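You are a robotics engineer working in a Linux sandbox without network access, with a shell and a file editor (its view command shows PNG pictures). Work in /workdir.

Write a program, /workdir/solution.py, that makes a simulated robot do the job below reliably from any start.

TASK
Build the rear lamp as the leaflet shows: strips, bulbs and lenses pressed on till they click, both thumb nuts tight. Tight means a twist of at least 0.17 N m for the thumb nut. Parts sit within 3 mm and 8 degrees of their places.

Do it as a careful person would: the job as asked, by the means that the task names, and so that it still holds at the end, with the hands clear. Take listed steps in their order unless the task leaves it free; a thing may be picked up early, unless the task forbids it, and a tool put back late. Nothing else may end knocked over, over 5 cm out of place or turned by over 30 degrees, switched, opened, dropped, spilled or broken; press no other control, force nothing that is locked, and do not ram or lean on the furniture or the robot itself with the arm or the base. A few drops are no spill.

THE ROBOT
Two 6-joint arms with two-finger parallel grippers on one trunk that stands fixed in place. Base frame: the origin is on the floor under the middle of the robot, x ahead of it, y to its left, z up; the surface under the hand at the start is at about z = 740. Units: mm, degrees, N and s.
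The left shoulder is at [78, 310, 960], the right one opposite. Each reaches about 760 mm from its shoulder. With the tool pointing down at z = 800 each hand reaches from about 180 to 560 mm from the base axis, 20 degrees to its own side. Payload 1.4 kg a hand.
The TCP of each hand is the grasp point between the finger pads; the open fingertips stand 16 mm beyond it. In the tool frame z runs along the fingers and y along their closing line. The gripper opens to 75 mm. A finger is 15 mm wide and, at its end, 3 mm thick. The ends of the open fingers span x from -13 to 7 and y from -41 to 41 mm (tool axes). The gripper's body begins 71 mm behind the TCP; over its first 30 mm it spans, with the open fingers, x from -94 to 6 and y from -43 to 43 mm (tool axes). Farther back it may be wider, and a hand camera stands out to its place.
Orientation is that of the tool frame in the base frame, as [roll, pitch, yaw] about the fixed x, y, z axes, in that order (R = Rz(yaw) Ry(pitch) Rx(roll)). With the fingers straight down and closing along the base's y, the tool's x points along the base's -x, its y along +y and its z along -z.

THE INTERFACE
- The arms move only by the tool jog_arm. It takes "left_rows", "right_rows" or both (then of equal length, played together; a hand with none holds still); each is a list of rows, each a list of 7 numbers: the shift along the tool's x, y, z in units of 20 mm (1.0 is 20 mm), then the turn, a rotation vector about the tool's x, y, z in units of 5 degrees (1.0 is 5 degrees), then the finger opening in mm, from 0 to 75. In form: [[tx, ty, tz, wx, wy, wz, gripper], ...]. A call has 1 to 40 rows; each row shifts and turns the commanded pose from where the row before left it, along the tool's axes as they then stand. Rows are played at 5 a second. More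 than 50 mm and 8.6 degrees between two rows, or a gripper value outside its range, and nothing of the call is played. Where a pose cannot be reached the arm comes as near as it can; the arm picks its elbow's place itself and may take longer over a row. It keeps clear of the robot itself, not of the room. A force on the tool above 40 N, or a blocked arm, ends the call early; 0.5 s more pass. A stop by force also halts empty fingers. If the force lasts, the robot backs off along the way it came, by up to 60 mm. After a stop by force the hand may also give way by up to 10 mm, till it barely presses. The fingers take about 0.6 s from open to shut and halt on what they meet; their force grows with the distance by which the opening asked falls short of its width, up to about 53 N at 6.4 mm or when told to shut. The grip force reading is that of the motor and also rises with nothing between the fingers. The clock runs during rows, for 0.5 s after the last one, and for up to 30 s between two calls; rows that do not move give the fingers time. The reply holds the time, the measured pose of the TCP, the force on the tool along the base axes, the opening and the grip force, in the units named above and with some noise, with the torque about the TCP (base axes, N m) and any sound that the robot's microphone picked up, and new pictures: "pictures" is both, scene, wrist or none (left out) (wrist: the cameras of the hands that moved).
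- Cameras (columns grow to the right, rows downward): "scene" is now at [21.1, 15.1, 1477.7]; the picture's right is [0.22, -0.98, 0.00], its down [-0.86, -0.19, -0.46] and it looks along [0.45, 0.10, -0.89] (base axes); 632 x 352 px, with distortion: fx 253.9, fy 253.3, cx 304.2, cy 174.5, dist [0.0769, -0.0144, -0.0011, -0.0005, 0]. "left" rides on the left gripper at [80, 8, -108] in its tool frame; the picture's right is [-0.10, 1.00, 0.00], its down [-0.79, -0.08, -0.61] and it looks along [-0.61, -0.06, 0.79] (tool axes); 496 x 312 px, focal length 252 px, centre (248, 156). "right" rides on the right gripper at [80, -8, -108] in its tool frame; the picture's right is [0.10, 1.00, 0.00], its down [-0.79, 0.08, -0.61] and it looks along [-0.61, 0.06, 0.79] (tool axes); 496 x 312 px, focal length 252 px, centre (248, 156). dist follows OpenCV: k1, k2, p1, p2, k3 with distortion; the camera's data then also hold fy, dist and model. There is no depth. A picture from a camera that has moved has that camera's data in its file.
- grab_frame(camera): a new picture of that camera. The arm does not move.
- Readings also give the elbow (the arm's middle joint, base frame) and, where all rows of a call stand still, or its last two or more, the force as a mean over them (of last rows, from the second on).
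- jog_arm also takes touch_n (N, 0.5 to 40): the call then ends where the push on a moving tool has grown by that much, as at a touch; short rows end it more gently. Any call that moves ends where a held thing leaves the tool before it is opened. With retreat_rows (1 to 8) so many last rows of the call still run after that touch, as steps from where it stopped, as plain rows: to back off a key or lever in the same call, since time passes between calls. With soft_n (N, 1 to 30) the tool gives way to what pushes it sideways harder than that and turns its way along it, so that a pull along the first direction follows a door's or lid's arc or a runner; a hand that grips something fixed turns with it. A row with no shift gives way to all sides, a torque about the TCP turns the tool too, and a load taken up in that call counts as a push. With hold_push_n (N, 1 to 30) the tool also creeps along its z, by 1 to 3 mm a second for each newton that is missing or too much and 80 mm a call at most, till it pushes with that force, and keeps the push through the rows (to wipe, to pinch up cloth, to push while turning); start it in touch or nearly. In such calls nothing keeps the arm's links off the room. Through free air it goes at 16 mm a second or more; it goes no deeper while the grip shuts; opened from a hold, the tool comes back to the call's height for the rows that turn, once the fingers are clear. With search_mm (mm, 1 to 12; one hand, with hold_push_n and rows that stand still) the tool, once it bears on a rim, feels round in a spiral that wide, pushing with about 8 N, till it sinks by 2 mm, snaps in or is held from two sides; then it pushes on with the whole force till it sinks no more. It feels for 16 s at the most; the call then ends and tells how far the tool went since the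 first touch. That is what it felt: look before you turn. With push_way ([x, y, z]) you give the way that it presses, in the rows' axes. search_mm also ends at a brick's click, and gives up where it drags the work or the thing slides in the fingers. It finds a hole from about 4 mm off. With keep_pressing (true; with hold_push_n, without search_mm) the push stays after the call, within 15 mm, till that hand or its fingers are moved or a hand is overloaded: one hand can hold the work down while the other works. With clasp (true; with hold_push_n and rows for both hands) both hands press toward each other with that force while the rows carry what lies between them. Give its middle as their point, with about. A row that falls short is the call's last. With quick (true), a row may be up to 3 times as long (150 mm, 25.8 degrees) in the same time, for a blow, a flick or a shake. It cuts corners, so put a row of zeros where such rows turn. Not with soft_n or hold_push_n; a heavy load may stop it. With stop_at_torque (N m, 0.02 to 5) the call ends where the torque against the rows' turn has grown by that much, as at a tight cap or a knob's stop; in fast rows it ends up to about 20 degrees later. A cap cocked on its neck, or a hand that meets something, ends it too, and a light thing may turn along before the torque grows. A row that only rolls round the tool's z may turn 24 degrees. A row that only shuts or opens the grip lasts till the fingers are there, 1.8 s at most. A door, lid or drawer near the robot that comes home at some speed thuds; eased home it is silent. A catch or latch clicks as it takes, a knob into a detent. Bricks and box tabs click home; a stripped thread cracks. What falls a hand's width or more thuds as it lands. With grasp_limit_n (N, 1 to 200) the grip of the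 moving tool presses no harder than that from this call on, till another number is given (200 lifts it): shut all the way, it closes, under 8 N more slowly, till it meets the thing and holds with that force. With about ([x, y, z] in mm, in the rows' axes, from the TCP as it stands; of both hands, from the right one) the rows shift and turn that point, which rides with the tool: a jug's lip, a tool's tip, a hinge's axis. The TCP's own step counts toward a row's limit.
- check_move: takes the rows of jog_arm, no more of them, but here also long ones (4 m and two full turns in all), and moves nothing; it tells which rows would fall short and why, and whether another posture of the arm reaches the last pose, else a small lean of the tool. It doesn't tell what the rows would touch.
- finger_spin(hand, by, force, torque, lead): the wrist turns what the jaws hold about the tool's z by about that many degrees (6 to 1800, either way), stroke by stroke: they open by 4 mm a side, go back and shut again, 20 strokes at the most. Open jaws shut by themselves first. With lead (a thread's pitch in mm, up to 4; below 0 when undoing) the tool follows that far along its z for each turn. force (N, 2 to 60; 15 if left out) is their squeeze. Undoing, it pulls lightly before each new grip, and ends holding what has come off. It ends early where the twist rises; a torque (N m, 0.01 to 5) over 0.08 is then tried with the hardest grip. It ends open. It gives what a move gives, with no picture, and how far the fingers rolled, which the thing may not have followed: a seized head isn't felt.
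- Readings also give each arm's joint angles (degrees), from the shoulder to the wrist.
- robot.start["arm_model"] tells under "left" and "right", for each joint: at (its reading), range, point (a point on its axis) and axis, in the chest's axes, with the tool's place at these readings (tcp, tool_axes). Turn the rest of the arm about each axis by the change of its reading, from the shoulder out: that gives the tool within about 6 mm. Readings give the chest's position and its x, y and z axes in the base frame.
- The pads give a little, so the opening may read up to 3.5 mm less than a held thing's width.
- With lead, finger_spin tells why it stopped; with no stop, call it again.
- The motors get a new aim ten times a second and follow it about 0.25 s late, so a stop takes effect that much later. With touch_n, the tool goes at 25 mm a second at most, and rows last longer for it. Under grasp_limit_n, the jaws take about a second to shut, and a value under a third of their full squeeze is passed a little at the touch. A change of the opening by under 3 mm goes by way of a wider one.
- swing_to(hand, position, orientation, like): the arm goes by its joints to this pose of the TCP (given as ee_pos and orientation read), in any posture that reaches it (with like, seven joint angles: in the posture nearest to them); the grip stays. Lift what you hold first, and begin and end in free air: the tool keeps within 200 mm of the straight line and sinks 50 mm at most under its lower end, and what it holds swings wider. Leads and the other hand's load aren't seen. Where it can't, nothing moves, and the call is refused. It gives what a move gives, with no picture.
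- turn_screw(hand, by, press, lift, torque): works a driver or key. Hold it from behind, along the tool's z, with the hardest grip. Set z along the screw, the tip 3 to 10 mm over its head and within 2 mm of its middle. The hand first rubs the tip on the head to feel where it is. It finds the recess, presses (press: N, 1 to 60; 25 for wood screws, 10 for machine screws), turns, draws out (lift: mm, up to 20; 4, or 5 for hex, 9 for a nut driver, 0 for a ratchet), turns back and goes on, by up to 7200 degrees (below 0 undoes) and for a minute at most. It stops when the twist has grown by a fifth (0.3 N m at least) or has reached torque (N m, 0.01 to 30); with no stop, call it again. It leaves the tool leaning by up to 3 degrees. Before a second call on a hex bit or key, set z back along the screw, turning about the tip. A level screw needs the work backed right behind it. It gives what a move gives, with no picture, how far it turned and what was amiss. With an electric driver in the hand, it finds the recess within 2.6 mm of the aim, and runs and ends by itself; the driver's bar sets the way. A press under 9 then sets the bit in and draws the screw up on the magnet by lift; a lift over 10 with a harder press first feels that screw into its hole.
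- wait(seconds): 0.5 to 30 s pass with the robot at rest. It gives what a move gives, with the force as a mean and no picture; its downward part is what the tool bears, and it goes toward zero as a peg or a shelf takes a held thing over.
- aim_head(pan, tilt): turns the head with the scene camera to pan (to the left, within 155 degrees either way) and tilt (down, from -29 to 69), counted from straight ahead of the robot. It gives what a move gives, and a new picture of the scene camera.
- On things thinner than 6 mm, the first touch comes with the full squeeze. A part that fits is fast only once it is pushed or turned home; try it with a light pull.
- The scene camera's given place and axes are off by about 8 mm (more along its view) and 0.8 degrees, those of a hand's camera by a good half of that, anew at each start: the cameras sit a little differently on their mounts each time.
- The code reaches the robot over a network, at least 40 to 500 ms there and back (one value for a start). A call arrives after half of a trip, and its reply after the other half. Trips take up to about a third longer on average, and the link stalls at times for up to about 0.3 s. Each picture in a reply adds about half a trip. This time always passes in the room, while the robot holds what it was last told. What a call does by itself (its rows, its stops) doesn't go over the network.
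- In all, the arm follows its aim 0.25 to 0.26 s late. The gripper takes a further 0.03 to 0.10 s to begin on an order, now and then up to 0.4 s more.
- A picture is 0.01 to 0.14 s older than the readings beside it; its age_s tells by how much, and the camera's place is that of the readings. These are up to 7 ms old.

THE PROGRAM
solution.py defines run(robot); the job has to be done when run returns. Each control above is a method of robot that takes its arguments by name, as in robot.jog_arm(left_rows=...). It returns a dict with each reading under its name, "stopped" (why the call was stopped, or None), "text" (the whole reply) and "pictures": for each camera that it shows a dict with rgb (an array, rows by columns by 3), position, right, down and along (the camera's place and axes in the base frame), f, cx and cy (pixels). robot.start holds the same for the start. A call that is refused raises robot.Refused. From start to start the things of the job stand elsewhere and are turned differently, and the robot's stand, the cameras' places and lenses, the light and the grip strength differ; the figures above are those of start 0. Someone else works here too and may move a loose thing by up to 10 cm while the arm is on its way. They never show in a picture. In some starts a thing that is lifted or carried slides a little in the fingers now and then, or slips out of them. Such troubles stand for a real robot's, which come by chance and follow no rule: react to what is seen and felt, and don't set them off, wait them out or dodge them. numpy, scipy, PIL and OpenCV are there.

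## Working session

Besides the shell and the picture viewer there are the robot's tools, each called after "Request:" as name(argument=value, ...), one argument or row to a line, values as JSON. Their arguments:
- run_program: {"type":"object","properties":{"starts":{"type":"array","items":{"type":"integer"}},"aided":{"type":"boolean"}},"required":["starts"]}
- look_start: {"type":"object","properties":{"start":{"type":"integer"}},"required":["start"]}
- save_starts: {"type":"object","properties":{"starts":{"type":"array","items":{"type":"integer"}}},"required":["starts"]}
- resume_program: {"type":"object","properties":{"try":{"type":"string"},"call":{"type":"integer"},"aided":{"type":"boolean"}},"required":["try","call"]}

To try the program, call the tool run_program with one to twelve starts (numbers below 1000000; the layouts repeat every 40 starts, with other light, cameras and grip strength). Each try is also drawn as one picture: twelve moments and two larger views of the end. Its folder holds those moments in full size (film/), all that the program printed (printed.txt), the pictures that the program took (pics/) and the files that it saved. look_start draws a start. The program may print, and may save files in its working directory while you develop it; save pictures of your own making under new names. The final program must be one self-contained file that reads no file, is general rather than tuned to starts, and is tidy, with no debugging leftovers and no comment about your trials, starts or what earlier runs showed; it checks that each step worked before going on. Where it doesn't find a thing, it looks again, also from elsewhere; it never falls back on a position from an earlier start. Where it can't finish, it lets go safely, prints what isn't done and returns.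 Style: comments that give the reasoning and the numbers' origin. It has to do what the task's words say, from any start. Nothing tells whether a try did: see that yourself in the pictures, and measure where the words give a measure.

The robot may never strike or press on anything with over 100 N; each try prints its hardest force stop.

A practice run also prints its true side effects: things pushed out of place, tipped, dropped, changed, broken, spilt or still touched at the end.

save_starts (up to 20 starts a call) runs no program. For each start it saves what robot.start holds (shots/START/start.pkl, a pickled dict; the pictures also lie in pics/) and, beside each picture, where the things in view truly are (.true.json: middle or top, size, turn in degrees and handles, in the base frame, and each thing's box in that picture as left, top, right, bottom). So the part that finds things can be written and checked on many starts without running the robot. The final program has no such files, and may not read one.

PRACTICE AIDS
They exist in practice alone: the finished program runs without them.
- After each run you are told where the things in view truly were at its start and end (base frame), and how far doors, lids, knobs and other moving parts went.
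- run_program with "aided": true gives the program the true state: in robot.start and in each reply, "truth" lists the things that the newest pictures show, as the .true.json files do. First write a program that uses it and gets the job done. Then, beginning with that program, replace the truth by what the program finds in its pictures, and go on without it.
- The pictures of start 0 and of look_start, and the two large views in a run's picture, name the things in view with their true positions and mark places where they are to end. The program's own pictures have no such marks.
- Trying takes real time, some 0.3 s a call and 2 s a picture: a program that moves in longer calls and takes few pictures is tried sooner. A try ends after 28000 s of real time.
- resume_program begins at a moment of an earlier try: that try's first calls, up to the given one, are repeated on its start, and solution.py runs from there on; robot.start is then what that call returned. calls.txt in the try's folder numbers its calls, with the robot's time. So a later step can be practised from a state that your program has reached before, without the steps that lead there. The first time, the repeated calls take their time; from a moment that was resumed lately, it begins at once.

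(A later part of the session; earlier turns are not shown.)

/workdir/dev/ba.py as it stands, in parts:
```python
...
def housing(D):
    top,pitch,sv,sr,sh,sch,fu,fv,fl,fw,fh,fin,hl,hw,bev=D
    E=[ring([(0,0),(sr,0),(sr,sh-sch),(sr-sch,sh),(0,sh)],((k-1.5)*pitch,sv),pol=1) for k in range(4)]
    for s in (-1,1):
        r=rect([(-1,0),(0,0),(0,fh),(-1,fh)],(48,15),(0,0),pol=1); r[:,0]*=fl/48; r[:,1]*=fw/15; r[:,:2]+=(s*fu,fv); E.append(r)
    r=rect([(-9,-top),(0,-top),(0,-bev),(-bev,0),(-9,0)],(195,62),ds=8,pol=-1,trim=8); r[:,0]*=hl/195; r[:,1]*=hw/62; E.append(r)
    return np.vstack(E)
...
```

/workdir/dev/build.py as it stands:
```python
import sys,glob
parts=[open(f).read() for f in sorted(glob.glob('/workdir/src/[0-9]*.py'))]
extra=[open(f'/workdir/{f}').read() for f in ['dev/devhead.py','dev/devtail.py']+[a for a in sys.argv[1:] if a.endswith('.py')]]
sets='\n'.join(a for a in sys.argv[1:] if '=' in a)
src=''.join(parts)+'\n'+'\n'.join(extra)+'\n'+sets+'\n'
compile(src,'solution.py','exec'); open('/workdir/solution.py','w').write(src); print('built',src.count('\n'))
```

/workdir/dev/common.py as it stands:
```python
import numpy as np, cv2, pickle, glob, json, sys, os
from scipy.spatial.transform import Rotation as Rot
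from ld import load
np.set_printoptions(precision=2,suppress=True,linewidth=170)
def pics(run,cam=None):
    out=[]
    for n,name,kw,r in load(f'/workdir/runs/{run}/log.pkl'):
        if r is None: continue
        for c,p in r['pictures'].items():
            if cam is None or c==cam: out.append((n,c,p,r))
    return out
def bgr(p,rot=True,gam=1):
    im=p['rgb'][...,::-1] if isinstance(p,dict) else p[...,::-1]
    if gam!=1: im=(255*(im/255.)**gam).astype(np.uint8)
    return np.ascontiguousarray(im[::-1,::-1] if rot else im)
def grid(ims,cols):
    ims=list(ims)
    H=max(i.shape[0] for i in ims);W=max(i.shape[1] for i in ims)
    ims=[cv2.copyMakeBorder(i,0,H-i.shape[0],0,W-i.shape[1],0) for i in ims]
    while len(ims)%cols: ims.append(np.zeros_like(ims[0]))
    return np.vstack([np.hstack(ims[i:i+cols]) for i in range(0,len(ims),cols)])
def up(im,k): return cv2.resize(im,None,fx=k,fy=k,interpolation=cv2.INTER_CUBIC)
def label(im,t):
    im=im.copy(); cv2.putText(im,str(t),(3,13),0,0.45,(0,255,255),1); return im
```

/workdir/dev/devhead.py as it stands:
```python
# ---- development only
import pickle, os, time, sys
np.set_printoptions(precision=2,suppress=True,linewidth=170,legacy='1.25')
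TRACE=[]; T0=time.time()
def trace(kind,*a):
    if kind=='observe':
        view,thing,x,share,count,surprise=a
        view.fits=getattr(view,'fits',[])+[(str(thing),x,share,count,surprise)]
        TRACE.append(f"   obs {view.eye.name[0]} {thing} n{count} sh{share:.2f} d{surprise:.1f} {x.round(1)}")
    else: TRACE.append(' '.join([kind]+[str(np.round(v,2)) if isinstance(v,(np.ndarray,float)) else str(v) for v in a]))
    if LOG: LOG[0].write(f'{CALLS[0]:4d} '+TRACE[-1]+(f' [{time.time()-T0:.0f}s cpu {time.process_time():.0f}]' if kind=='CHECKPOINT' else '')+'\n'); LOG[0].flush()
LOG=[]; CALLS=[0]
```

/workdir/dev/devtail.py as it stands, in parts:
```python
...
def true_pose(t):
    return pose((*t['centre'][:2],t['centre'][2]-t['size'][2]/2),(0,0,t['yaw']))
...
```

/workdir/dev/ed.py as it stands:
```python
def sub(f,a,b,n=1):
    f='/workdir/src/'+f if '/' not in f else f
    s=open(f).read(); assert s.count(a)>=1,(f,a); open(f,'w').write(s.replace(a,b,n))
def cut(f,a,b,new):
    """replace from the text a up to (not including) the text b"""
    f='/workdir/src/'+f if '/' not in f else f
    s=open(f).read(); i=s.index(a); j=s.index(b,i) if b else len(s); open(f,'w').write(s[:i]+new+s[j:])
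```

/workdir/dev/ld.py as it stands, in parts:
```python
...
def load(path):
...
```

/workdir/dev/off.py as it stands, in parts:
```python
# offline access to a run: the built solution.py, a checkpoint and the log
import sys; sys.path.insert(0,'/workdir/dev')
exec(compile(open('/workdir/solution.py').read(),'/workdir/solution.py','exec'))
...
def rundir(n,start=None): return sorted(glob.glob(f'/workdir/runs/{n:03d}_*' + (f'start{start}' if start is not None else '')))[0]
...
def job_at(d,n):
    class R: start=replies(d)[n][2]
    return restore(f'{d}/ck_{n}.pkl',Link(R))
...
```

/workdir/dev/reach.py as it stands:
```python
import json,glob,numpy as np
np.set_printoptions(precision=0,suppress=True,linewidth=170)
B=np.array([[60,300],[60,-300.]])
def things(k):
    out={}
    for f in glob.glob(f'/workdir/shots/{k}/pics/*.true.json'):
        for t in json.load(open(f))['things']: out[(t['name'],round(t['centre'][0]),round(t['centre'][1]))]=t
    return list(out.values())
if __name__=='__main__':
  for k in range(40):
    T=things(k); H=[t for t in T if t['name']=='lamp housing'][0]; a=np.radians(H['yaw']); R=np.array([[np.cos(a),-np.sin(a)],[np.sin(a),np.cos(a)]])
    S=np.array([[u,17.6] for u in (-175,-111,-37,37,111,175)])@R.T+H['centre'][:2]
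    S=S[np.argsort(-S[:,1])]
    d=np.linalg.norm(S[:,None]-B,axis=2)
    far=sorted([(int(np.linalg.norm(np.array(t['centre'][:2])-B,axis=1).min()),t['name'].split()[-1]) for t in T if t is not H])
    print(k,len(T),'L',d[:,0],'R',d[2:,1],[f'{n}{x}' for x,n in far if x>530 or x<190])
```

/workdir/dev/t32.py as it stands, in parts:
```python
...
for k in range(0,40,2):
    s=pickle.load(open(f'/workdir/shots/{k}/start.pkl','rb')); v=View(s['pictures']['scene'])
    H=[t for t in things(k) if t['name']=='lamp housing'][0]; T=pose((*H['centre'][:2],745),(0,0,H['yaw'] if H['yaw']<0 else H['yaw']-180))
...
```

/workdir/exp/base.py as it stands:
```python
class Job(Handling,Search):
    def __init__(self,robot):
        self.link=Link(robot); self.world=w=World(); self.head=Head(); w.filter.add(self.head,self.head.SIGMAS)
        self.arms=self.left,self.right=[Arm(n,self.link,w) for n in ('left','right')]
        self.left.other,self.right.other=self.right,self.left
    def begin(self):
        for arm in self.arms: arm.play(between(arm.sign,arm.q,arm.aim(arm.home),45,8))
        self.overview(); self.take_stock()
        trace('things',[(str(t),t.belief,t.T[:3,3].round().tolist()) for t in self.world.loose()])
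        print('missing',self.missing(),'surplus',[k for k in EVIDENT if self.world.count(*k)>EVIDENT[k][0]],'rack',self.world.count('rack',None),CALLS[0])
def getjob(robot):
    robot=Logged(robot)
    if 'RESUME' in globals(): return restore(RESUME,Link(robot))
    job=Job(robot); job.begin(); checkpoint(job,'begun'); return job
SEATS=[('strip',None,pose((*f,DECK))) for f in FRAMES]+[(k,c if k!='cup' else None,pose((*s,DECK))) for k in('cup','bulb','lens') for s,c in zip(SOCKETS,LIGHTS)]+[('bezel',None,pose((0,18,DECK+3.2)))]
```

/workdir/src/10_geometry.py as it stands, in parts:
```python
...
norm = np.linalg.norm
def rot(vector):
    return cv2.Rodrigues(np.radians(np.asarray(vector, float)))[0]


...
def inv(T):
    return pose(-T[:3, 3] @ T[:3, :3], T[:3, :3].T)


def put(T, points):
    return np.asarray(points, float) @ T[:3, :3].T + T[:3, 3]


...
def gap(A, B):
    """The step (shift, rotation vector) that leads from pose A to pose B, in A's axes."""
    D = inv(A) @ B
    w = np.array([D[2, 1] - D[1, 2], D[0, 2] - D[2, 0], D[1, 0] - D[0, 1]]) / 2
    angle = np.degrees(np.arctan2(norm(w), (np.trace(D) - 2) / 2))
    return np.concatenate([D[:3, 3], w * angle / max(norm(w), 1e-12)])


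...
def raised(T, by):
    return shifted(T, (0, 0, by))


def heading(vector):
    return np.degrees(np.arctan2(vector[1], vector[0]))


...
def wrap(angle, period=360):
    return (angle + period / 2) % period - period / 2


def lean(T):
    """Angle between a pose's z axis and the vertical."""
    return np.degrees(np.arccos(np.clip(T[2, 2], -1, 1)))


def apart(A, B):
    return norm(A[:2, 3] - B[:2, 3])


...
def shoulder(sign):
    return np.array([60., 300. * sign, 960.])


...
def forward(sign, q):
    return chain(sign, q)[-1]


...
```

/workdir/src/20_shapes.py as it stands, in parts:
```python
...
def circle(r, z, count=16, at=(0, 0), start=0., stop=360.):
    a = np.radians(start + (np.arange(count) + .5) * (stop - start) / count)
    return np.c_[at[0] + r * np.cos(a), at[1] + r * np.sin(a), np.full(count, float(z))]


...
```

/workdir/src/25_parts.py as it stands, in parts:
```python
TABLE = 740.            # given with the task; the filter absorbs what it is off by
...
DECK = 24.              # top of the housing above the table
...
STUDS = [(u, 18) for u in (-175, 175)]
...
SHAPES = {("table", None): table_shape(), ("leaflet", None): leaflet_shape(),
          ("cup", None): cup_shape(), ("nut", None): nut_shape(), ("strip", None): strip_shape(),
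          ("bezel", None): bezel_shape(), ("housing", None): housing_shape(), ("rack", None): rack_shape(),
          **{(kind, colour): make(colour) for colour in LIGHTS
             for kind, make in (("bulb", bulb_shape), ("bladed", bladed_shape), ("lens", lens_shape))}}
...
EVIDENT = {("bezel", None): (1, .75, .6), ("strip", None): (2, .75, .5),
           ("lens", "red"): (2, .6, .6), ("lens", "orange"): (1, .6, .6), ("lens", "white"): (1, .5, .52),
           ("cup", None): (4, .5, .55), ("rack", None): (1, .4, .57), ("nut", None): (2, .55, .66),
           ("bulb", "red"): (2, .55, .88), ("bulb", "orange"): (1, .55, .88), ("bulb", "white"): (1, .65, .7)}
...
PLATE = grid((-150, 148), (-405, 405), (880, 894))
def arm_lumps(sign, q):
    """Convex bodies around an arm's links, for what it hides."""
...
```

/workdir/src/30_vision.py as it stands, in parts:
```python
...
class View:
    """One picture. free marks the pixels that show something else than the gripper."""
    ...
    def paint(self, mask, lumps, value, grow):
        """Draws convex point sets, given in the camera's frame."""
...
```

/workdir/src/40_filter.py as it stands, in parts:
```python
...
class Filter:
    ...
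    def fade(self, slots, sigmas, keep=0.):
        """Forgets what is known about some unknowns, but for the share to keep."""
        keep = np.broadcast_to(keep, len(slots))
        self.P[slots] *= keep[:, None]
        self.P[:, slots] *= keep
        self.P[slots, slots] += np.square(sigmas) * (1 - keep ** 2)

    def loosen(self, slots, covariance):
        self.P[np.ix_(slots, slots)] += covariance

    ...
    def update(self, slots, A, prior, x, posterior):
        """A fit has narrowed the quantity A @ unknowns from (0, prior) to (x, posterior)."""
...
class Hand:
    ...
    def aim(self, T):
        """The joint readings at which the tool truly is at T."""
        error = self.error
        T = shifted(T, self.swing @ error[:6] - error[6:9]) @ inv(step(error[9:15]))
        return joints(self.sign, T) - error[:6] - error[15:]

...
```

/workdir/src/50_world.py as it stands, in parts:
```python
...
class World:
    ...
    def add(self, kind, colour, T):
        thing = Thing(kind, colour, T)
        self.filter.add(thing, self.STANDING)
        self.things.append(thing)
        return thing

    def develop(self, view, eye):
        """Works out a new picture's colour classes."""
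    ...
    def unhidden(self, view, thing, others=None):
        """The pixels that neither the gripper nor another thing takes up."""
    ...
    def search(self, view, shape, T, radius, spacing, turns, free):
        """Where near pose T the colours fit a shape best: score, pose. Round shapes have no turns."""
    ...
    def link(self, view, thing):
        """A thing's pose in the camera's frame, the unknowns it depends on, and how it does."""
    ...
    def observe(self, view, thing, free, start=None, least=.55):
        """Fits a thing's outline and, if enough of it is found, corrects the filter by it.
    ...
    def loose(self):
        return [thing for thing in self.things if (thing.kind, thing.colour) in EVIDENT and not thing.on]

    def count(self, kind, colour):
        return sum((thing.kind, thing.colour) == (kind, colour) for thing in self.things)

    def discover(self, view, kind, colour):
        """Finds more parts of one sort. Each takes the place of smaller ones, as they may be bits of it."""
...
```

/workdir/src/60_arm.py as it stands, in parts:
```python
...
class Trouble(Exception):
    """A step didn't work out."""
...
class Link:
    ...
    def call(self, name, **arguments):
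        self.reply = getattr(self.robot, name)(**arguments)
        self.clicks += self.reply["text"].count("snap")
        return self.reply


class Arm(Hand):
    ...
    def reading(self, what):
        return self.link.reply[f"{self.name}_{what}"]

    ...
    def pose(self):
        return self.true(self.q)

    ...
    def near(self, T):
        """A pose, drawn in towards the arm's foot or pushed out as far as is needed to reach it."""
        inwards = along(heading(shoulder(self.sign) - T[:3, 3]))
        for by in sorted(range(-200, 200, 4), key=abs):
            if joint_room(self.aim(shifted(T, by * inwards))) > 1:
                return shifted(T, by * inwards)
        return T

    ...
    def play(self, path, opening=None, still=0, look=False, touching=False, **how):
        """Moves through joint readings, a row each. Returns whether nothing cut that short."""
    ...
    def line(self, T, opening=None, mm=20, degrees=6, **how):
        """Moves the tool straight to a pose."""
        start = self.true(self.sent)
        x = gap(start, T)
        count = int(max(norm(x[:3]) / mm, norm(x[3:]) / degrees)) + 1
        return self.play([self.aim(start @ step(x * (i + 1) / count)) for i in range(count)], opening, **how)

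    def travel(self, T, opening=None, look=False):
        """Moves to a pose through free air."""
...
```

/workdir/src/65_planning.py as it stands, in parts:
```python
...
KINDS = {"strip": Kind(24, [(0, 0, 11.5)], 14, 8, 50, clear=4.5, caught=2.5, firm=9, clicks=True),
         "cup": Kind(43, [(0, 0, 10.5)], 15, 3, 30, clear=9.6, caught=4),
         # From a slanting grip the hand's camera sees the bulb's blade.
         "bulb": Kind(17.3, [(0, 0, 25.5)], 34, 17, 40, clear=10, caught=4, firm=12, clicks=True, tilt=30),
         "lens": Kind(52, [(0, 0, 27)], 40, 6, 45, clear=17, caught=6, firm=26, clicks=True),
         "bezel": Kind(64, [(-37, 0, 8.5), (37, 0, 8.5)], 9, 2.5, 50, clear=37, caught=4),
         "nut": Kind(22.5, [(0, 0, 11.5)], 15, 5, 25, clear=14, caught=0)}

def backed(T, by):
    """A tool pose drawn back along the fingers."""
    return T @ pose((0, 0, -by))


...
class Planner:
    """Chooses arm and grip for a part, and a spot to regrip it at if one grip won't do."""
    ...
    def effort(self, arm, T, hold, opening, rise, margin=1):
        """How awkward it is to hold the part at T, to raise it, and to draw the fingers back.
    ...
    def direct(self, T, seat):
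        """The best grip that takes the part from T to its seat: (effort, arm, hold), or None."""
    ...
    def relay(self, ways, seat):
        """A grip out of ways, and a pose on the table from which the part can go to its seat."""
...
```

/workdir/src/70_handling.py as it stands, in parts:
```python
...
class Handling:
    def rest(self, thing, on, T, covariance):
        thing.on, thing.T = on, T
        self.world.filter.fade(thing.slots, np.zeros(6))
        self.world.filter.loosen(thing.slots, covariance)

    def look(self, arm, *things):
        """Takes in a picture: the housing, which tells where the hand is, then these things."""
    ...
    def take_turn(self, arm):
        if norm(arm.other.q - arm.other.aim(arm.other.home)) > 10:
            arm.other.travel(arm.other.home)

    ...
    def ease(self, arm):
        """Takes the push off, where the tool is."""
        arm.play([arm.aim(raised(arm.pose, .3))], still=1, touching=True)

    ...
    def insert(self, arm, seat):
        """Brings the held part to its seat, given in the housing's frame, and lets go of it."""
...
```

```bash
cd /workdir && cat > dev/mock.py <<'E'
# a world from the saved truth, and arms that are where they are told
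from off import *
from reach import things
NAMES={'lamp housing':('housing',None),'reflector cup':('cup',None),'bezel':('bezel',None),'thumb nut':('nut',None),'reflex strip':('strip',None),'clear lens':('lens','white')}
def sort_of(n):
    if n in NAMES: return NAMES[n]
    c,k=n.split()[0],n.split()[-1]
    return (k,c) if k in('bulb','lens') else None
class FakeRobot:
    start={'text':'','pictures':{}}
def setq(arm,q,o=40):
    from scipy.spatial.transform import Rotation
    T=forward(arm.sign,q); r=arm.link.reply
    r[arm.name+'_ee_pos']=T[:3,3]; r[arm.name+'_orientation']=Rotation.from_matrix(T[:3,:3]).as_euler('xyz',degrees=True); r[arm.name+'_opening']=o
def mock(k):
    R=FakeRobot(); R.start={'text':'','pictures':{}}
    for n,s in(('left',1),('right',-1)):
        R.start.update({n+'_ee_pos':[300,300*s,960],n+'_orientation':[180,0,180],n+'_opening':40})
    job=Job(R); w=job.world
    for a in job.arms: setq(a,a.aim(a.home)); a.sent=a.q
    T=things(k); H=[t for t in T if t['name']=='lamp housing'][0]
    w.housing=w.add('housing',None,pose((*H['centre'][:2],TABLE),(0,0,H['yaw'])))
    yaw=heading(w.housing.T[:3,3])-90; yaw+=wrap(H['yaw']-yaw,180)
    F=pose(w.housing.T[:3,3],(0,0,yaw))
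    w.table=w.add('table',None,F@pose(TABLE_OFF))
    L=[t for t in T if t['name']=='leaflet']
    w.leaflet=w.add('leaflet',None,pose((*L[0]['centre'][:2],TABLE),(0,0,yaw+wrap(L[0]['yaw']-yaw,180)))@pose((0,-74,0)) if L else F@pose((30,235,0)))
    for t in T:
        s=sort_of(t['name'])
        if s and s[0]!='housing':
            P=true_pose(t); P[2,3]=TABLE+(6 if P[2,3]>744 else 0)
            if all(apart(P,o.T)>5 or o.kind!=s[0] for o in w.things): w.add(*s,P).belief=4
    return job
TABLE_OFF=(0,0,0)
if __name__=='__main__':
    j=job_at(rundir(23),288); w=j.world
    print(gap(w.housing.T,w.table.T),gap(w.housing.T,w.leaflet.T))
    for k in range(40):
        w=mock(k).world; print(k,len(w.loose()),[(s,w.count(*s)) for s in EVIDENT if w.count(*s)!=EVIDENT[s][0] and s[0]!='rack'],gap(w.table.T,w.leaflet.T)[[0,1,5]].round(),end=' | ')
E
OMP_NUM_THREADS=1 python dev/mock.py
```

```text
[-1. 94. -0. -0.  0.  0.] [ 40. 220.   0.   0.   0.   6.]
0 15 [(('strip', None), 1), (('nut', None), 1)] [ 30. 235.   0.] | 1 15 [(('lens', 'red'), 1), (('cup', None), 3)] [ 30. 235.   0.] | 2 15 [(('strip', None), 1), (('nut', None), 1)] [ 30. 235.   0.] | 3 15 [(('strip', None), 1), (('nut', None), 1)] [ 30. 235.   0.] | 4 15 [(('strip', None), 1), (('lens', 'red'), 1)] [ 30. 235.   0.] | 5 15 [(('strip', None), 1), (('nut', None), 1)] [ 30. 235.   0.] | 6 15 [(('strip', None), 1), (('cup', None), 3)] [ 30. 235.   0.] | 7 15 [(('strip', None), 1), (('nut', None), 1)] [ 30. 235.   0.] | 8 15 [(('strip', None), 1), (('nut', None), 1)] [ 30. 235.   0.] | 9 15 [(('strip', None), 1), (('nut', None), 1)] [ 30. 235.   0.] | 10 15 [(('strip', None), 1), (('nut', None), 1)] [ 30. 235.   0.] | 11 15 [(('strip', None), 1), (('nut', None), 1)] [ 30. 235.   0.] | 12 15 [(('strip', None), 1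), (('nut', None), 1)] [ 30. 235.   0.] | 13 15 [(('strip', None), 1), (('nut', None), 1)] [ 30. 235.   0.] | 14 15 [(('strip', None), 1), (('nut', None), 1)] [ 30. 235.   0.] | 15 15 [(('strip', None), 1), (('nut', None), 1)] [ 30. 235.   0.] | 16 15 [(('strip', None), 1), (('cup', None), 3)] [ 30. 235.   0.] | 17 15 [(('strip', None), 1), (('bulb', 'orange'), 0)] [ 30. 235.   0.] | 18 15 [(('strip', None), 1), (('nut', None), 1)] [ 30. 235.   0.] | 19 15 [(('strip', None), 1), (('nut', None), 1)] [ 30. 235.   0.] | 20 15 [(('strip', None), 1), (('lens', 'red'), 1)] [ 30. 235.   0.] | 21 15 [(('strip', None), 1), (('bulb', 'red'), 1)] [ 30. 235.   0.] | 22 15 [(('strip', None), 1), (('nut', None), 1)] [ 30. 235.   0.] | 23 15 [(('strip', None), 1), (('nut', None), 1)] [ 30. 235.   0.] | 24 15 [(('strip', None), 1), (('nut', None), 1)] [ 30. 235.   0.] | 25 15 [(('strip', None), 1), (('nut', None), 1)] [ 30. 235.   0.] | 26 15 [(('strip', None), 1), (('nut', None), 1)] [ 30. 235.   0.] | 27 15 [(('strip', None), 1), (('nut', None), 1)] [ 30. 235.   0.] | 28 15 [(('cup', None), 2)] [ 30. 235.   0.] | 29 15 [(('strip', None), 1), (('nut', None), 1)] [ 30. 235.   0.] | 30 15 [(('bulb', 'orange'), 0), (('bulb', 'white'), 0)] [ 30. 235.   0.] | 31 15 [(('strip', None), 0)] [ 30. 235.   0.] | 32 15 [(('strip', None), 0)] [ 30. 235.   0.] | 33 15 [(('strip', None), 1), (('nut', None), 1)] [ 30. 235.   0.] | 34 15 [(('strip', None), 1), (('nut', None), 1)] [ 30. 235.   0.] | 35 15 [(('strip', None), 1), (('nut', None), 1)] [ 30. 235.   0.] | 36 15 [(('strip', None), 1), (('nut', None), 1)] [ 30. 235.   0.] | 37 15 [(('strip', None), 1), (('nut', None), 1)] [ 30. 235.   0.] | 38 15 [(('strip', None), 1), (('nut', None), 1)] [ 30. 235.   0.] | 39 15 [(('strip', None), 1), (('nut',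 None), 1)] [ 30. 235.   0.] | 
```

```bash
cd /workdir && cat > src/72_nuts.py <<'E'


# ---------------------------------------------------------------- tightening
# A nut runs down freely for about six turns; then its twist grows by 0.01 N m a degree.

TWIST = .27     # N m: safely over the 0.17 asked for, and about what the housing stands without sliding


class Tightening:
    def stroke(self, nut, seat):
        """The arm and the holds, 8 degrees apart, of the longest clockwise stroke on a nut."""
        kind, planner = KINDS["nut"], Planner(self.world, self.arms, nut)
        best = 0, None, []
        for arm in self.arms:
            for tilt in (0, 10, 20, 30, 40):
                holds = [kind.hold(kind.points[0], turn, tilt) for turn in range(360, 0, -8)]
                free = [planner.effort(arm, self.world.housing.T @ seat, hold, kind.width + 8, 0) < np.inf
                        for hold in holds]
                for first in np.flatnonzero(free):
                    length = (2 * free)[first:].index(False)
                    if length - tilt / 5 > best[0]:
                        best = length - tilt / 5, arm, (2 * holds)[first:first + length]
        if len(best[2]) < 6:
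            raise Trouble("no hand has room to turn the nut")
        return best[1:]

    def twist(self, arm):
        """The torque against a clockwise turn; single readings scatter by 0.025 N m."""
        readings = [arm.reading("wrist_torque")[2]]
        return np.mean(readings + [self.link.call("wait", seconds=.5)[f"{arm.name}_wrist_torque"][2]])

    def run_down(self, arm, nut, seat, holds):
        """Turns a nut till it resists. Returns the torque that the arm reads while the nut runs freely."""
        kind, idle = KINDS["nut"], [.04]
        path = [arm.aim(self.world.housing.T @ seat @ hold) for hold in holds]
        for _ in range(9 * 45 // len(path)):
            arm.play([], 0, still=2, grasp_limit_n=15)      # a light grip slips before the thread suffers
            if abs(arm.opening - kind.width) > 4:
                raise Trouble("the fingers missed the nut on its stud")
            free = arm.play(path[1:], touching=True, stop_at_torque=.08)
            idle += [arm.reading("wrist_torque")[2]] * free
            arm.play([], kind.width + 8, still=2, touching=True)
            arm.play(path[np.argmin([abs(q[5] - arm.q[5]) for q in path])::-1])
            if not free:
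                return np.median(idle)
        raise Trouble("the nut turns without end")

    def pull_up(self, arm, seat, holds, idle):
        """Turns a nut on in small steps. Returns whether it has reached the twist."""
        path = [arm.aim(self.world.housing.T @ seat @ hold) for hold in holds[:10]]
        arm.play([], 0, still=2, grasp_limit_n=45)
        twists = [0]
        for q in (q for a, b in zip(path, path[1:]) for q in np.linspace(a, b, 4)[1:]):
            arm.play([q], still=2, touching=True)
            twists.append(self.twist(arm) - idle)
            trace("twist", twists[-1])
            if min(twists[-2:]) > TWIST - .05 and sum(twists[-2:]) > 2 * TWIST:
                break
        self.ease(arm)
        arm.play([], KINDS["nut"].width + 8, still=3, touching=True)
        return sum(twists[-2:]) > 2 * TWIST

    def tighten(self, nut, seat):
        """Screws down a nut that sits on its stud; seat is where it is to end."""
        kind, housing = KINDS["nut"], self.world.housing
        arm, holds = self.stroke(nut, seat)
        trace("stroke", arm.name, len(holds), 180 - lean(holds[0]))
        self.take_turn(arm)
        for _ in range(4):
            arm.travel(arm.near(backed(housing.T @ seat @ holds[0], 40)), kind.width + 8, look=True)
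            self.look(arm, nut)
            arm.line(housing.T @ seat @ holds[0], mm=8, still=2)
            try:
                tight = self.pull_up(arm, seat, holds, self.run_down(arm, nut, seat, holds))
            finally:
                arm.play([], kind.width + 8, still=2, touching=True)
                arm.line(arm.near(backed(arm.pose, 45)), mm=10, look=True)
            # The twist may have turned the housing a little.
            self.world.filter.loosen(housing.slots, np.diag(np.square([2, 3, 0, 0, 0, 1])))
            self.rest(nut, housing, seat, np.diag(np.square([.5, .5, 3, .3, .3, 1])))
            self.look(arm, nut)
            trace("nut", tight, gap(seat, nut.T))
            if tight:
                return
        raise Trouble("the nut doesn't get tight")
E
python - <<'E'
import sys; sys.path.insert(0,'/workdir/dev')
from ed import *
sub('65_planning.py','''2.5, 50, clear=37, caught=4),''','''2.5, 50, clear=37, caught=4, firm=8, clicks=True),''')
sub('65_planning.py','''15, 5, 25, clear=14, caught=0)}''','''15, 5, 25, clear=8, caught=3, firm=5)}''')
sub('/workdir/exp/base.py','class Job(Handling,Search)','class Job(Handling,Tightening,Search)')
sub('/workdir/dev/mock.py','TABLE_OFF=(0,0,0)','TABLE_OFF=(0,94,0)')
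sub('/workdir/dev/mock.py','F@pose((30,235,0))','F@pose((40,225,0))')
E
cat >> exp/base.py <<'E'
NUTS=[pose((*s,DECK+11.8)) for s in STUDS]
SEATS+=[('nut',None,raised(s,6)) for s in NUTS]
E
python dev/build.py exp/base.py && cat > dev/t43.py <<'E'
from mock import *
for k in map(int,sys.argv[1:]):
    job=mock(k); w=job.world; out=[]; t0=time.time()
    for kind,colour,seat in SEATS:
        c=[t for t in w.loose() if (t.kind,t.colour)==(kind,colour)]
        if not c:
            part=w.add(kind,colour,seat)
        else:
            goal=w.housing.T@seat; part=min(c,key=lambda t:apart(t.T,goal))
            p=Planner(w,job.arms,part); way=p.direct(part.pose,goal)
            r=int(min(norm((part.T[:3,3]-shoulder(a.sign))[:2]) for a in job.arms))
            if way: out.append(f'{kind[:2]}{way[1].name[0].upper()}{180-lean(way[2]):.0f}')
            else:
                try: a,h,T=p.relay(p.holds(part.pose),goal); out.append(f'({kind[:2]}{r}{a.name[0].upper()}{180-lean(h):.0f})')
                except Trouble: out.append(f'<<{kind} {r} {len(p.holds(part.pose))}>>')
        part.on,part.T=w.housing,seat
        if kind=='nut':
            try: a,hs=job.stroke(part,raised(seat,-6)); out.append(f'[{a.name[0]}{len(hs)} {180-lean(hs[0]):.0f}]')
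            except Trouble: out.append('<<stroke>>')
    print(k,' '.join(out),f'{time.time()-t0:.0f}s',flush=True)
E
export OMP_NUM_THREADS=1; (python dev/t43.py $(seq 0 19) > /tmp/a.txt & python dev/t43.py $(seq 20 39) > /tmp/b.txt; wait); cat /tmp/a.txt /tmp/b.txt
```

```text
built 1889
0 stL0 cuL10 cuL30 cuR30 cuL10 buL30 buL30 buL30 buR30 leL0 leL30 leL0 leL10 beL0 nuL10 [l30 0] [l29 10] 14s
1 <<strip 534 0>> stR20 cuL10 cuL10 cuL0 buL30 buL30 buR40 buL30 leL0 leL30 leL0 beL0 nuL0 [l30 0] nuL20 [l30 0] 15s
2 stL0 cuL10 cuL10 cuL40 cuL47 buL30 buL30 buL30 buL30 leL10 leL10 leL0 <<lens 720 0>> beL0 nuL10 [l30 0] [l30 0] 13s
3 stL30 cuL20 cuL30 cuL10 (cu299R0) buR30 buL30 buL30 buL30 leL10 leL40 leL0 leL10 beL0 nuR20 [l19 20] [l30 0] 17s
4 stL0 cuL0 cuL10 cuR40 cuR20 buL40 buL30 buL30 buL30 leL0 leL0 leL30 beL0 nuL10 [l30 0] nuR20 [l31 0] 14s
5 stL10 cuL0 cuL10 cuL0 cuR30 buL30 buL30 buL30 buL30 leL0 leL0 leL30 leL0 beL0 <<nut 569 0>> [l31 0] [l31 0] 15s
6 stL0 cuL0 cuL47 cuL10 buL30 buL30 (bu654R47) buL47 leL20 leL47 leL0 leL20 beL0 nuL20 [l30 0] nuL20 [l29 10] 12s
7 stL0 cuL20 cuL0 cuR47 cuL30 buL30 buL40 buR47 buL30 leL40 leL30 leL0 leL10 beL0 nuL40 [l30 0] [l29 10] 10s
8 stL0 cuL0 cuR40 cuR30 cuL10 buL40 buL40 buR30 buR30 leL0 leL40 leL30 leL20 beL0 (nu318R0) [l30 0] [r29 10] 12s
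9 stL0 cuL10 cuL30 cuL0 cuR10 buL30 buL30 buL30 buL30 leL30 leL0 leL0 leL0 beL0 nuL40 [l30 0] [r30 0] 15s
10 stL30 cuL10 cuL20 cuL0 cuR30 buL40 buL30 buL30 buR30 leL0 leL0 leL0 leL10 beL0 nuL10 [l31 0] [l30 0] 14s
11 stL0 cuL0 cuL0 cuL20 cuR20 buL30 buL30 buL30 buR30 leL0 leL10 leL30 leL0 beL0 nuL40 [l30 0] [l31 0] 13s
12 stL20 cuL0 cuL30 cuL40 cuL20 buL30 buL30 buL30 buL40 leL40 leL30 leL10 leL10 beL0 nuL0 [l30 0] [l30 0] 12s
13 stL30 cuL20 cuR20 cuL40 cuL47 buL30 buR40 buR30 buR47 leL30 leL0 leL0 leL0 beL0 nuR0 [r30 0] [l30 0] 11s
14 stL0 cuL0 cuL0 cuR20 cuL30 buL40 buL30 buR30 buL30 leL10 leL0 leL0 leL0 beL0 nuL20 [l31 0] [l30 0] 14s
15 stL0 cuL10 cuR40 cuR30 cuL30 buL30 buL40 buR30 buR30 leL0 leL30 leL20 leL30 beL0 nuL20 [l31 0] [r20 20] 10s
16 stL0 cuL10 cuL40 cuR30 buL47 buL30 buL30 buL30 leL0 leL0 leL10 leL20 beL0 nuL47 [l30 0] nuR20 [r22 20] 11s
17 stL0 cuL0 cuL30 cuL10 cuR20 buL30 buR40 buL30 leL10 leL10 leL0 leL0 beL0 nuL0 [l30 0] nuL0 [l30 0] 14s
18 stL0 cuL20 cuL0 cuR30 cuL10 buL30 buL30 buL30 buR30 leL10 leL0 leL10 leL10 beL0 (nu498R10) [l30 0] [l30 10] 15s
19 stL0 cuL20 cuR40 <<cup 721 0>> cuR20 buL30 buR40 buR40 buR30 leL30 leL0 leL10 leL47 beL0 nuL0 [l30 0] [r29 10] 10s
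20 stL0 cuL0 cuL30 cuL20 cuL0 buL30 buL30 buR47 buR30 leL0 leL0 leL0 beL0 nuL0 [l31 0] nuL0 [l30 0] 20s
21 <<strip 580 0>> cuL0 cuL47 cuL0 cuL0 buL30 buL30 buL30 leL40 leL10 leL0 leL0 beL0 nuL20 [l31 0] nuL20 [l30 0] 15s
22 stL0 cuL30 cuL20 cuL47 cuR20 (bu369R30) buL30 buR30 buR30 leL0 leL0 leL30 leL40 beL0 nuL40 [l30 0] [r29 10] 13s
23 stL0 cuL10 cuR40 cuR30 cuL0 buL30 buL30 buR30 buR30 leL30 leL20 leL0 leL0 beL0 nuL10 [l31 0] [r30 0] 15s
24 stL0 cuL0 cuR30 cuL20 cuL10 buL30 buL30 buR30 buR30 leL10 leL0 leL0 leL30 beL0 (nu548R20) [l30 0] [r31 0] 15s
25 <<strip 652 0>> cuL30 <<cup 705 0>> cuL10 cuL47 buL30 buL30 buL30 buL30 leL20 leL40 leL0 leL20 beL0 nuL20 [l29 10] [l29 10] 11s
26 stL0 cuL0 cuL30 cuL30 cuR10 buL47 buL30 buR30 buL30 leL0 leL0 leL0 leL10 beL0 (nu529R20) [l31 0] [r31 0] 15s
27 stL0 cuL0 cuL0 cuR20 cuR10 buL30 buL30 buL30 buL40 leL0 leL0 leL0 leL0 <<bezel 202 0>> nuL47 [l31 0] [l30 0] 16s
28 stL10 stL0 cuL0 cuL0 buL30 buL30 buL30 buL30 leL0 leL0 leL0 leL0 <<bezel 127 0>> nuL0 [l30 0] <<nut 614 0>> [l31 0] 13s
29 stL0 cuL10 cuL0 cuR20 cuL10 buR47 buL30 <<bulb 669 0>> buL30 leL0 leL0 leL0 leL40 beL0 (nu379R0) [l30 0] [r30 0] 15s
30 stL0 stR0 cuL0 cuL0 cuR20 cuR0 buL30 buL30 leL0 leL0 leL0 leL0 beL0 nuL10 [l31 0] nuR0 [l30 0] 15s
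31 cuL0 cuL20 <<cup 681 0>> cuR30 (bu520R30) buL30 buL30 buL30 leL10 leL0 leL20 leL10 beL0 nuL20 [l30 0] nuR20 [l30 0] 14s
32 cuL10 cuL10 cuR20 cuR10 buL40 buL30 buL30 buL40 leL0 leL0 leL0 leL0 beL0 nuL0 [l30 0] nuR0 [r30 0] 16s
33 stL0 cuL0 cuL30 cuL20 cuL10 buL30 buL30 buL30 buR40 leL10 leL10 leL0 leL0 beL0 <<nut 710 0>> [l30 0] [l30 0] 13s
34 stL0 cuL20 cuL30 cuL40 cuL30 buL30 buL40 buL30 buL30 leL20 leL0 leL40 leL0 beL0 nuL30 [l30 0] [l29 10] 11s
35 stL0 cuL0 cuL0 cuR20 cuR0 buL30 buR30 buL30 buR47 leL20 leL0 leL0 leL0 beL0 (nu300R0) [l31 0] [l30 0] 15s
36 stL0 cuL30 cuL20 cuL10 cuL30 buL30 buL30 buL30 buR30 <<lens 743 0>> leL30 leL0 leL10 beL0 nuL0 [l30 0] [l30 0] 12s
37 stL0 cuL0 cuL30 cuL30 cuR20 buL30 buL30 buL30 buL30 leL47 leL0 leL0 leL0 beL0 nuL20 [l30 0] [l29 10] 13s
38 stL0 cuL10 cuR47 cuR30 cuL20 buL30 buL30 buL40 buL30 leL20 leL0 leL0 leL0 beL0 nuL30 [l30 0] [l29 10] 12s
39 stL0 cuL10 cuL10 cuR40 cuL20 buL30 buL30 buL30 buL30 leL20 leL0 leL0 leL0 beL0 nuL40 [l30 0] [l30 0] 12s
```

```bash
cd /workdir && cat > dev/map.py <<'E'
from mock import *
def draw(w,k='',mark=(),s=.36):
    im=np.full((int(900*s),int(1500*s),3),255,np.uint8)
    P=lambda p:(int((900-p[1])*s),int((860-p[0])*s))
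    cv2.polylines(im,[np.array([P(p) for p in put(w.table.T,[(-650,-350,0),(650,-350,0),(650,350,0),(-650,350,0)])])],True,(150,150,150))
    cv2.rectangle(im,P((-150,-405)),P((148,405)),(200,200,200))
    for sg in(1,-1):
        cv2.circle(im,P(shoulder(sg)),int(62*s),(0,0,0))
        for r in (480,680): cv2.circle(im,P(shoulder(sg)),int(r*s),(200,230,200))
    C={'red':(0,0,220),'orange':(0,150,255),'white':(200,200,0),None:(60,60,60)}
    for t in w.things:
        if t.kind=='table': continue
        col=(0,0,220) if t.kind=='strip' else (200,0,0) if t.kind=='nut' else C[t.colour]
        for x,y,z,a,b,h,r,_ in t.shape.solids[:1 if t.kind=='leaflet' else 99]:
            pts=circle(r,0,16,(x,y)) if r else np.array([(x-a,y-b,0),(x+a,y-b,0),(x+a,y+b,0),(x-a,y+b,0)])
            cv2.polylines(im,[np.array([P(p) for p in put(t.pose,pts)])],True,col,1,cv2.LINE_AA)
    for m in mark: cv2.circle(im,P(m),int(50*s),(255,0,255))
    cv2.putText(im,str(k),(5,20),0,.7,(0,0,0),2); cv2.rectangle(im,(0,0),im.shape[1::-1],(0,0,0)); return im
if __name__=='__main__':
    ims=[]
    for k in map(int,sys.argv[1:]):
        job=mock(k); w=job.world
        ims.append(draw(w,k,[t.T[:3,3] for t in w.loose() if not Planner(w,job.arms,t).holds(t.T)]))
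    cv2.imwrite('v/a.png',montage(ims,3))
E
OMP_NUM_THREADS=1 python dev/map.py 1 21 25 5 28 27 29 2 36 19 31 33
```

```text
(no output)
```

View /workdir/v/a.png

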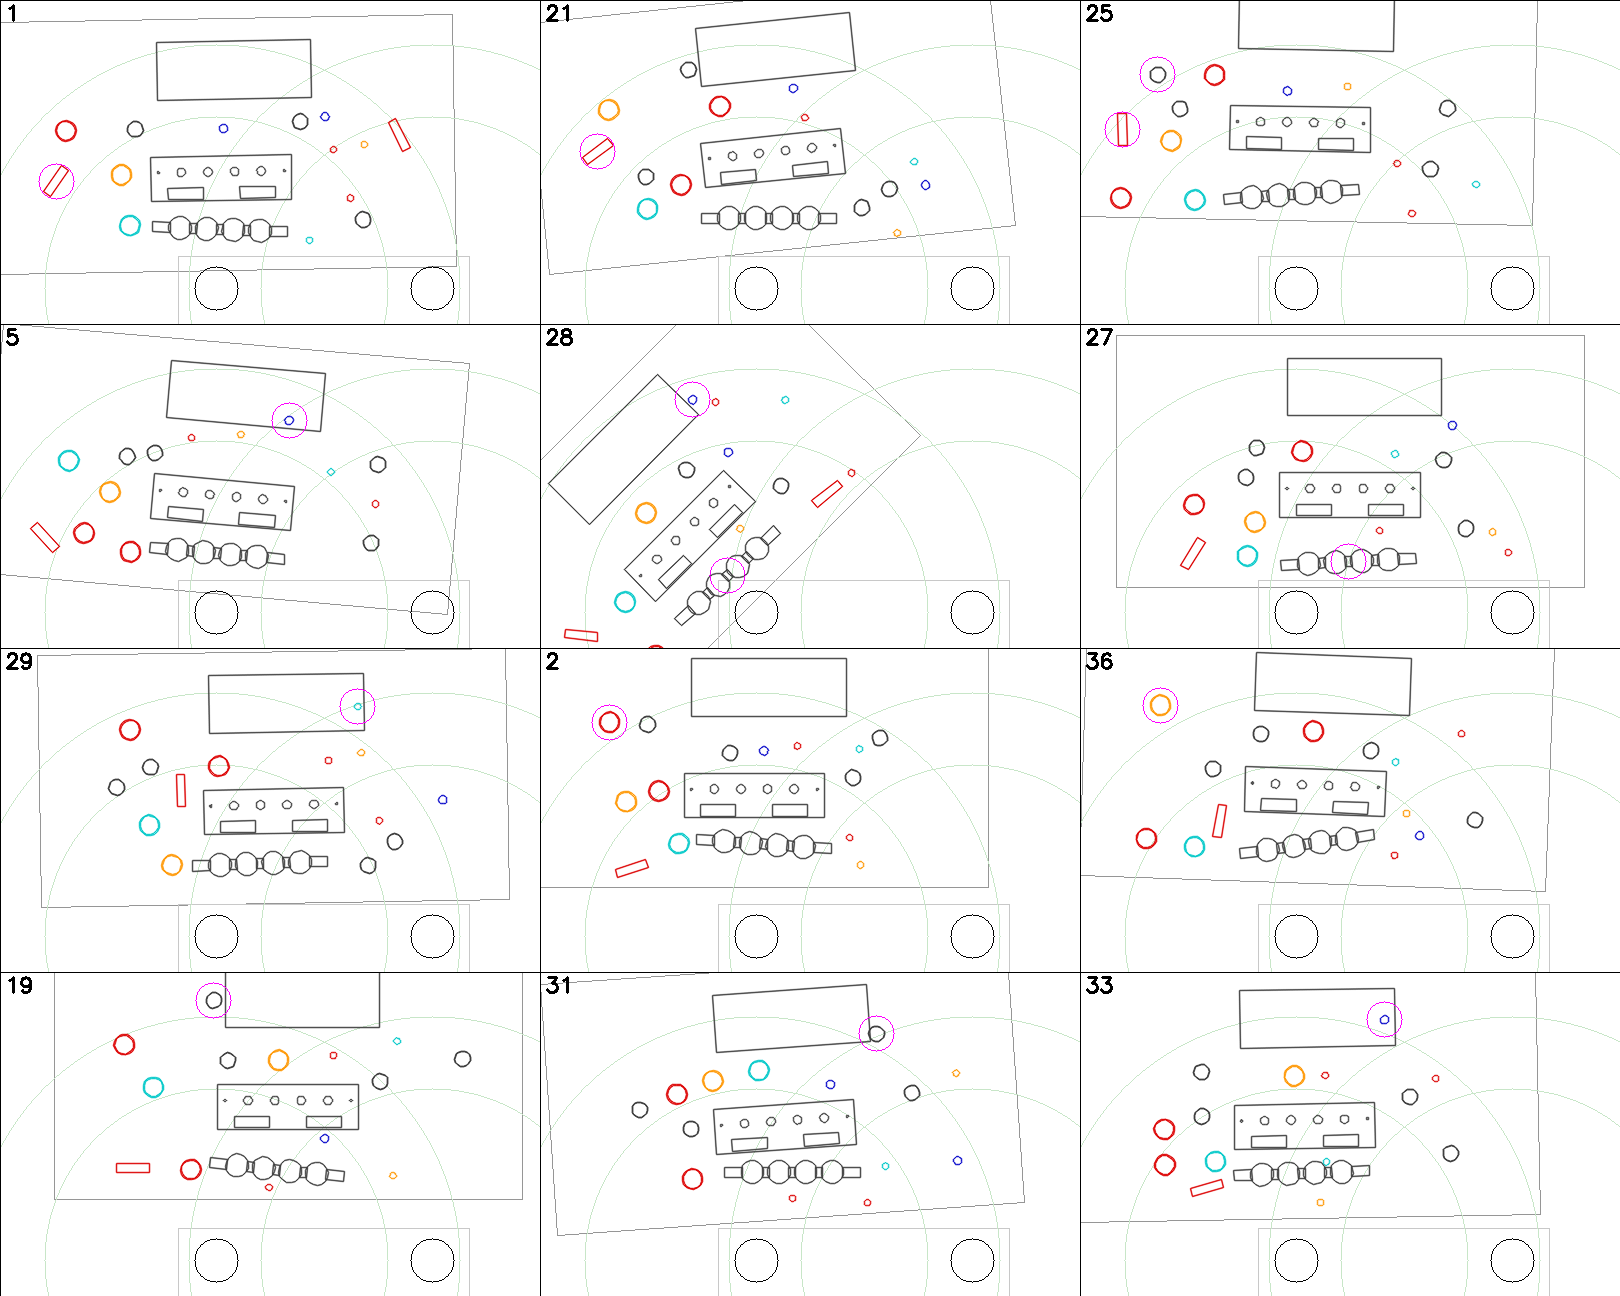

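```bash
cd /workdir && cat > dev/t44.py <<'E'
from mock import *
out={}
for k in range(40):
    S=pickle.load(open(f'/workdir/shots/{k}/start.pkl','rb'))
    class R: start=S
    job=Job(R); world=job.world
    view=View(S['pictures']['scene'])
    robot = [PLATE] + [lump for arm in job.arms for lump in arm_lumps(arm.sign, arm.q)]
    view.paint(view.free, [put(inv(view.given), lump) for lump in robot], 0, 2); world.develop(view,job.head)
    H=[t for t in things(k) if t['name']=='lamp housing'][0]
    T=pose((*H['centre'][:2],TABLE),(0,0,H['yaw'])); world.housing=world.add('housing',None,T); world.filter.fade(world.housing.slots,[.3]*6)
    free=world.unhidden(view,world.housing); world.observe(view,world.housing,free,least=.3)
    yaw = heading(T[:3, 3]) - 90
    T = pose(T[:3, 3], (0, 0, yaw + wrap(heading(T[:3, 0]) - yaw, 180)))
    table, T = world.search(view, SHAPES["table", None], T, 220, 15, range(-12, 13, 3), free)
    world.table = world.add("table", None, T); world.observe(view, world.table, free, least=.3); world.develop(view, job.head)
    leaflet, T = world.search(view, SHAPES["leaflet", None], world.table.T, 300, 10, range(-12, 13, 3), free)
    world.leaflet = world.add("leaflet", None, T); world.observe(view, world.leaflet, free, least=.1)
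    for t in things(k):
        s=sort_of(t['name'])
        if s and s[0]!='housing': world.add(*s,true_pose(t))
    n=len(world.things)
    for s in EVIDENT:
        if world.count(*s)<EVIDENT[s][0]: world.discover(view,*s)
    out[k]=dict(table=world.table.T,leaflet=world.leaflet.T,more=[(t.kind,t.colour,t.T) for t in world.things if t.belief>0])
    print(k,f'{table:.1f} {leaflet:.1f}',gap(world.table.T,world.housing.T)[[0,1]].round(),gap(world.table.T,world.leaflet.T)[[0,1,5]].round(),[m[0] for m in out[k]['more']],end=' | ')
pickle.dump(out,open('/workdir/dev/layouts.pkl','wb'))
E
OMP_NUM_THREADS=1 python dev/t44.py
python - <<'E'
import sys; sys.path.insert(0,'/workdir/dev')
from ed import *
cut('/workdir/dev/mock.py',"    yaw=heading(w.housing","    for t in T:","    L=pickle.load(open('/workdir/dev/layouts.pkl','rb'))[k]\n    w.table=w.add('table',None,L['table']); w.table.T[2,3]=TABLE; w.table.T[:3,:3]=rot((0,0,heading(L['table'][:3,0]))); w.leaflet=w.add('leaflet',None,L['leaflet'])\n")
sub('/workdir/dev/mock.py',"    return job","    for a,b,P in L['more']:\n        if w.count(a,b)<EVIDENT[a,b][0]: w.add(a,b,pose((*P[:2,3],TABLE),(0,0,heading(P[:3,0])))).belief=4\n    return job")
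E
export OMP_NUM_THREADS=1; (python dev/t43.py $(seq 0 19) > /tmp/a.txt & python dev/t43.py $(seq 20 39) > /tmp/b.txt; wait); cat /tmp/a.txt /tmp/b.txt | grep -o "^[0-9]* \|<<[^>]*>>" | tr '\n' ' '
```

```text
0 0.6 1.0 [  4. -93.] [ 45. 127.   6.] ['strip', 'rack'] | 1 0.4 1.0 [   7. -184.] [-130.   11.    6.] [] | 2 0.6 0.9 [ -0. -81.] [ -9. 134.   0.] [] | 3 0.6 1.0 [-55. -60.] [-23.  68.   2.] [] | 4 0.5 1.0 [   2. -144.] [35. 52.  2.] ['strip', 'rack'] | 5 0.4 0.9 [  28. -204.] [-61.  39.  -0.] [] | 6 0.6 1.0 [  6. -54.] [-23.  69.  -2.] [] | 7 0.7 1.0 [ -19. -103.] [ 93. 124.   5.] ['nut'] | 8 0.6 1.0 [ -10. -105.] [ 41. 115.  -4.] ['strip'] | 9 0.6 1.0 [ -20. -109.] [ 84. 122.   3.] [] | 10 0.6 1.0 [ -25. -102.] [ -6. 103.  -1.] ['strip'] | 11 0.5 0.9 [   7. -148.] [ 9. 74.  2.] [] | 12 0.6 1.0 [  25. -145.] [72. 68.  3.] ['strip'] | 13 0.6 0.9 [ -8. -80.] [ 77. 111.  -1.] [] | 14 0.5 1.0 [  6. -89.] [-51. 135.  -5.] ['strip', 'rack'] | 15 0.6 0.9 [ 10. -75.] [ 80. 115.   1.] [] | 16 0.6 1.0 [ -2. -90.] [-70.  72.  -2.] [] | 17 0.5 1.0 [ -12. -122.] [ 95. 108.  -4.] ['strip'] | 18 0.6 0.9 [ 14. -89.] [-55. 129.  -2.] ['strip'] | 19 0.6 1.0 [ 25. -43.] [103. 203.   3.] [] | 20 0.6 1.0 [  56. -167.] [56. 62.  3.] ['strip'] | 21 0.6 0.9 [  -1. -107.] [ 79. 132.   2.] [] | 22 0.6 1.0 [-30. -94.] [ 92. 144.  -3.] [] | 23 0.6 0.9 [  -6. -103.] [ 27. 142.  -1.] ['strip', 'rack'] | 24 0.5 1.0 [  10. -136.] [ 80. 112.  -0.] ['strip', 'rack'] | 25 0.6 0.9 [ 11. -73.] [ 59. 111.   6.] ['strip', 'nut'] | 26 0.4 1.0 [125. -37.] [154. 115.  -0.] ['strip'] | 27 0.4 0.6 [  3. 161.] [  1. 350.   0.] [] | 28 0.6 0.9 [ -0. -94.] [-177.  117.    2.] [] | 29 0.5 1.0 [   7. -119.] [-1. 80. -1.] [] | 30 0.5 1.0 [  -8. -114.] [-36. 122.  -5.] [] | 31 0.6 1.0 [  -2. -143.] [ 23.  89. -19.]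 [] | 32 0.5 1.0 [   3. -122.] [-45.  68.  -1.] [] | 33 0.6 1.0 [-22. -96.] [-88. 148.   1.] ['strip'] | 34 0.6 0.9 [   4. -112.] [-74. 130.  -3.] [] | 35 0.4 0.6 [ -3. 128.] [-24. 351.   0.] ['strip', 'rack'] | 36 0.6 0.9 [   3. -114.] [-14. 129.   1.] ['strip'] | 37 0.5 1.0 [  -1. -125.] [-29. 111.   1.] ['strip', 'nut'] | 38 0.6 0.9 [ 15. -89.] [  8. 150.  -1.] ['strip'] | 39 0.1 0.1 [   7. -109.] [  23. -157.   -1.] [] | 
Still running in the background as job /tmp/bash_jobs.1000/9b595ed4749c (pid 5766).
```

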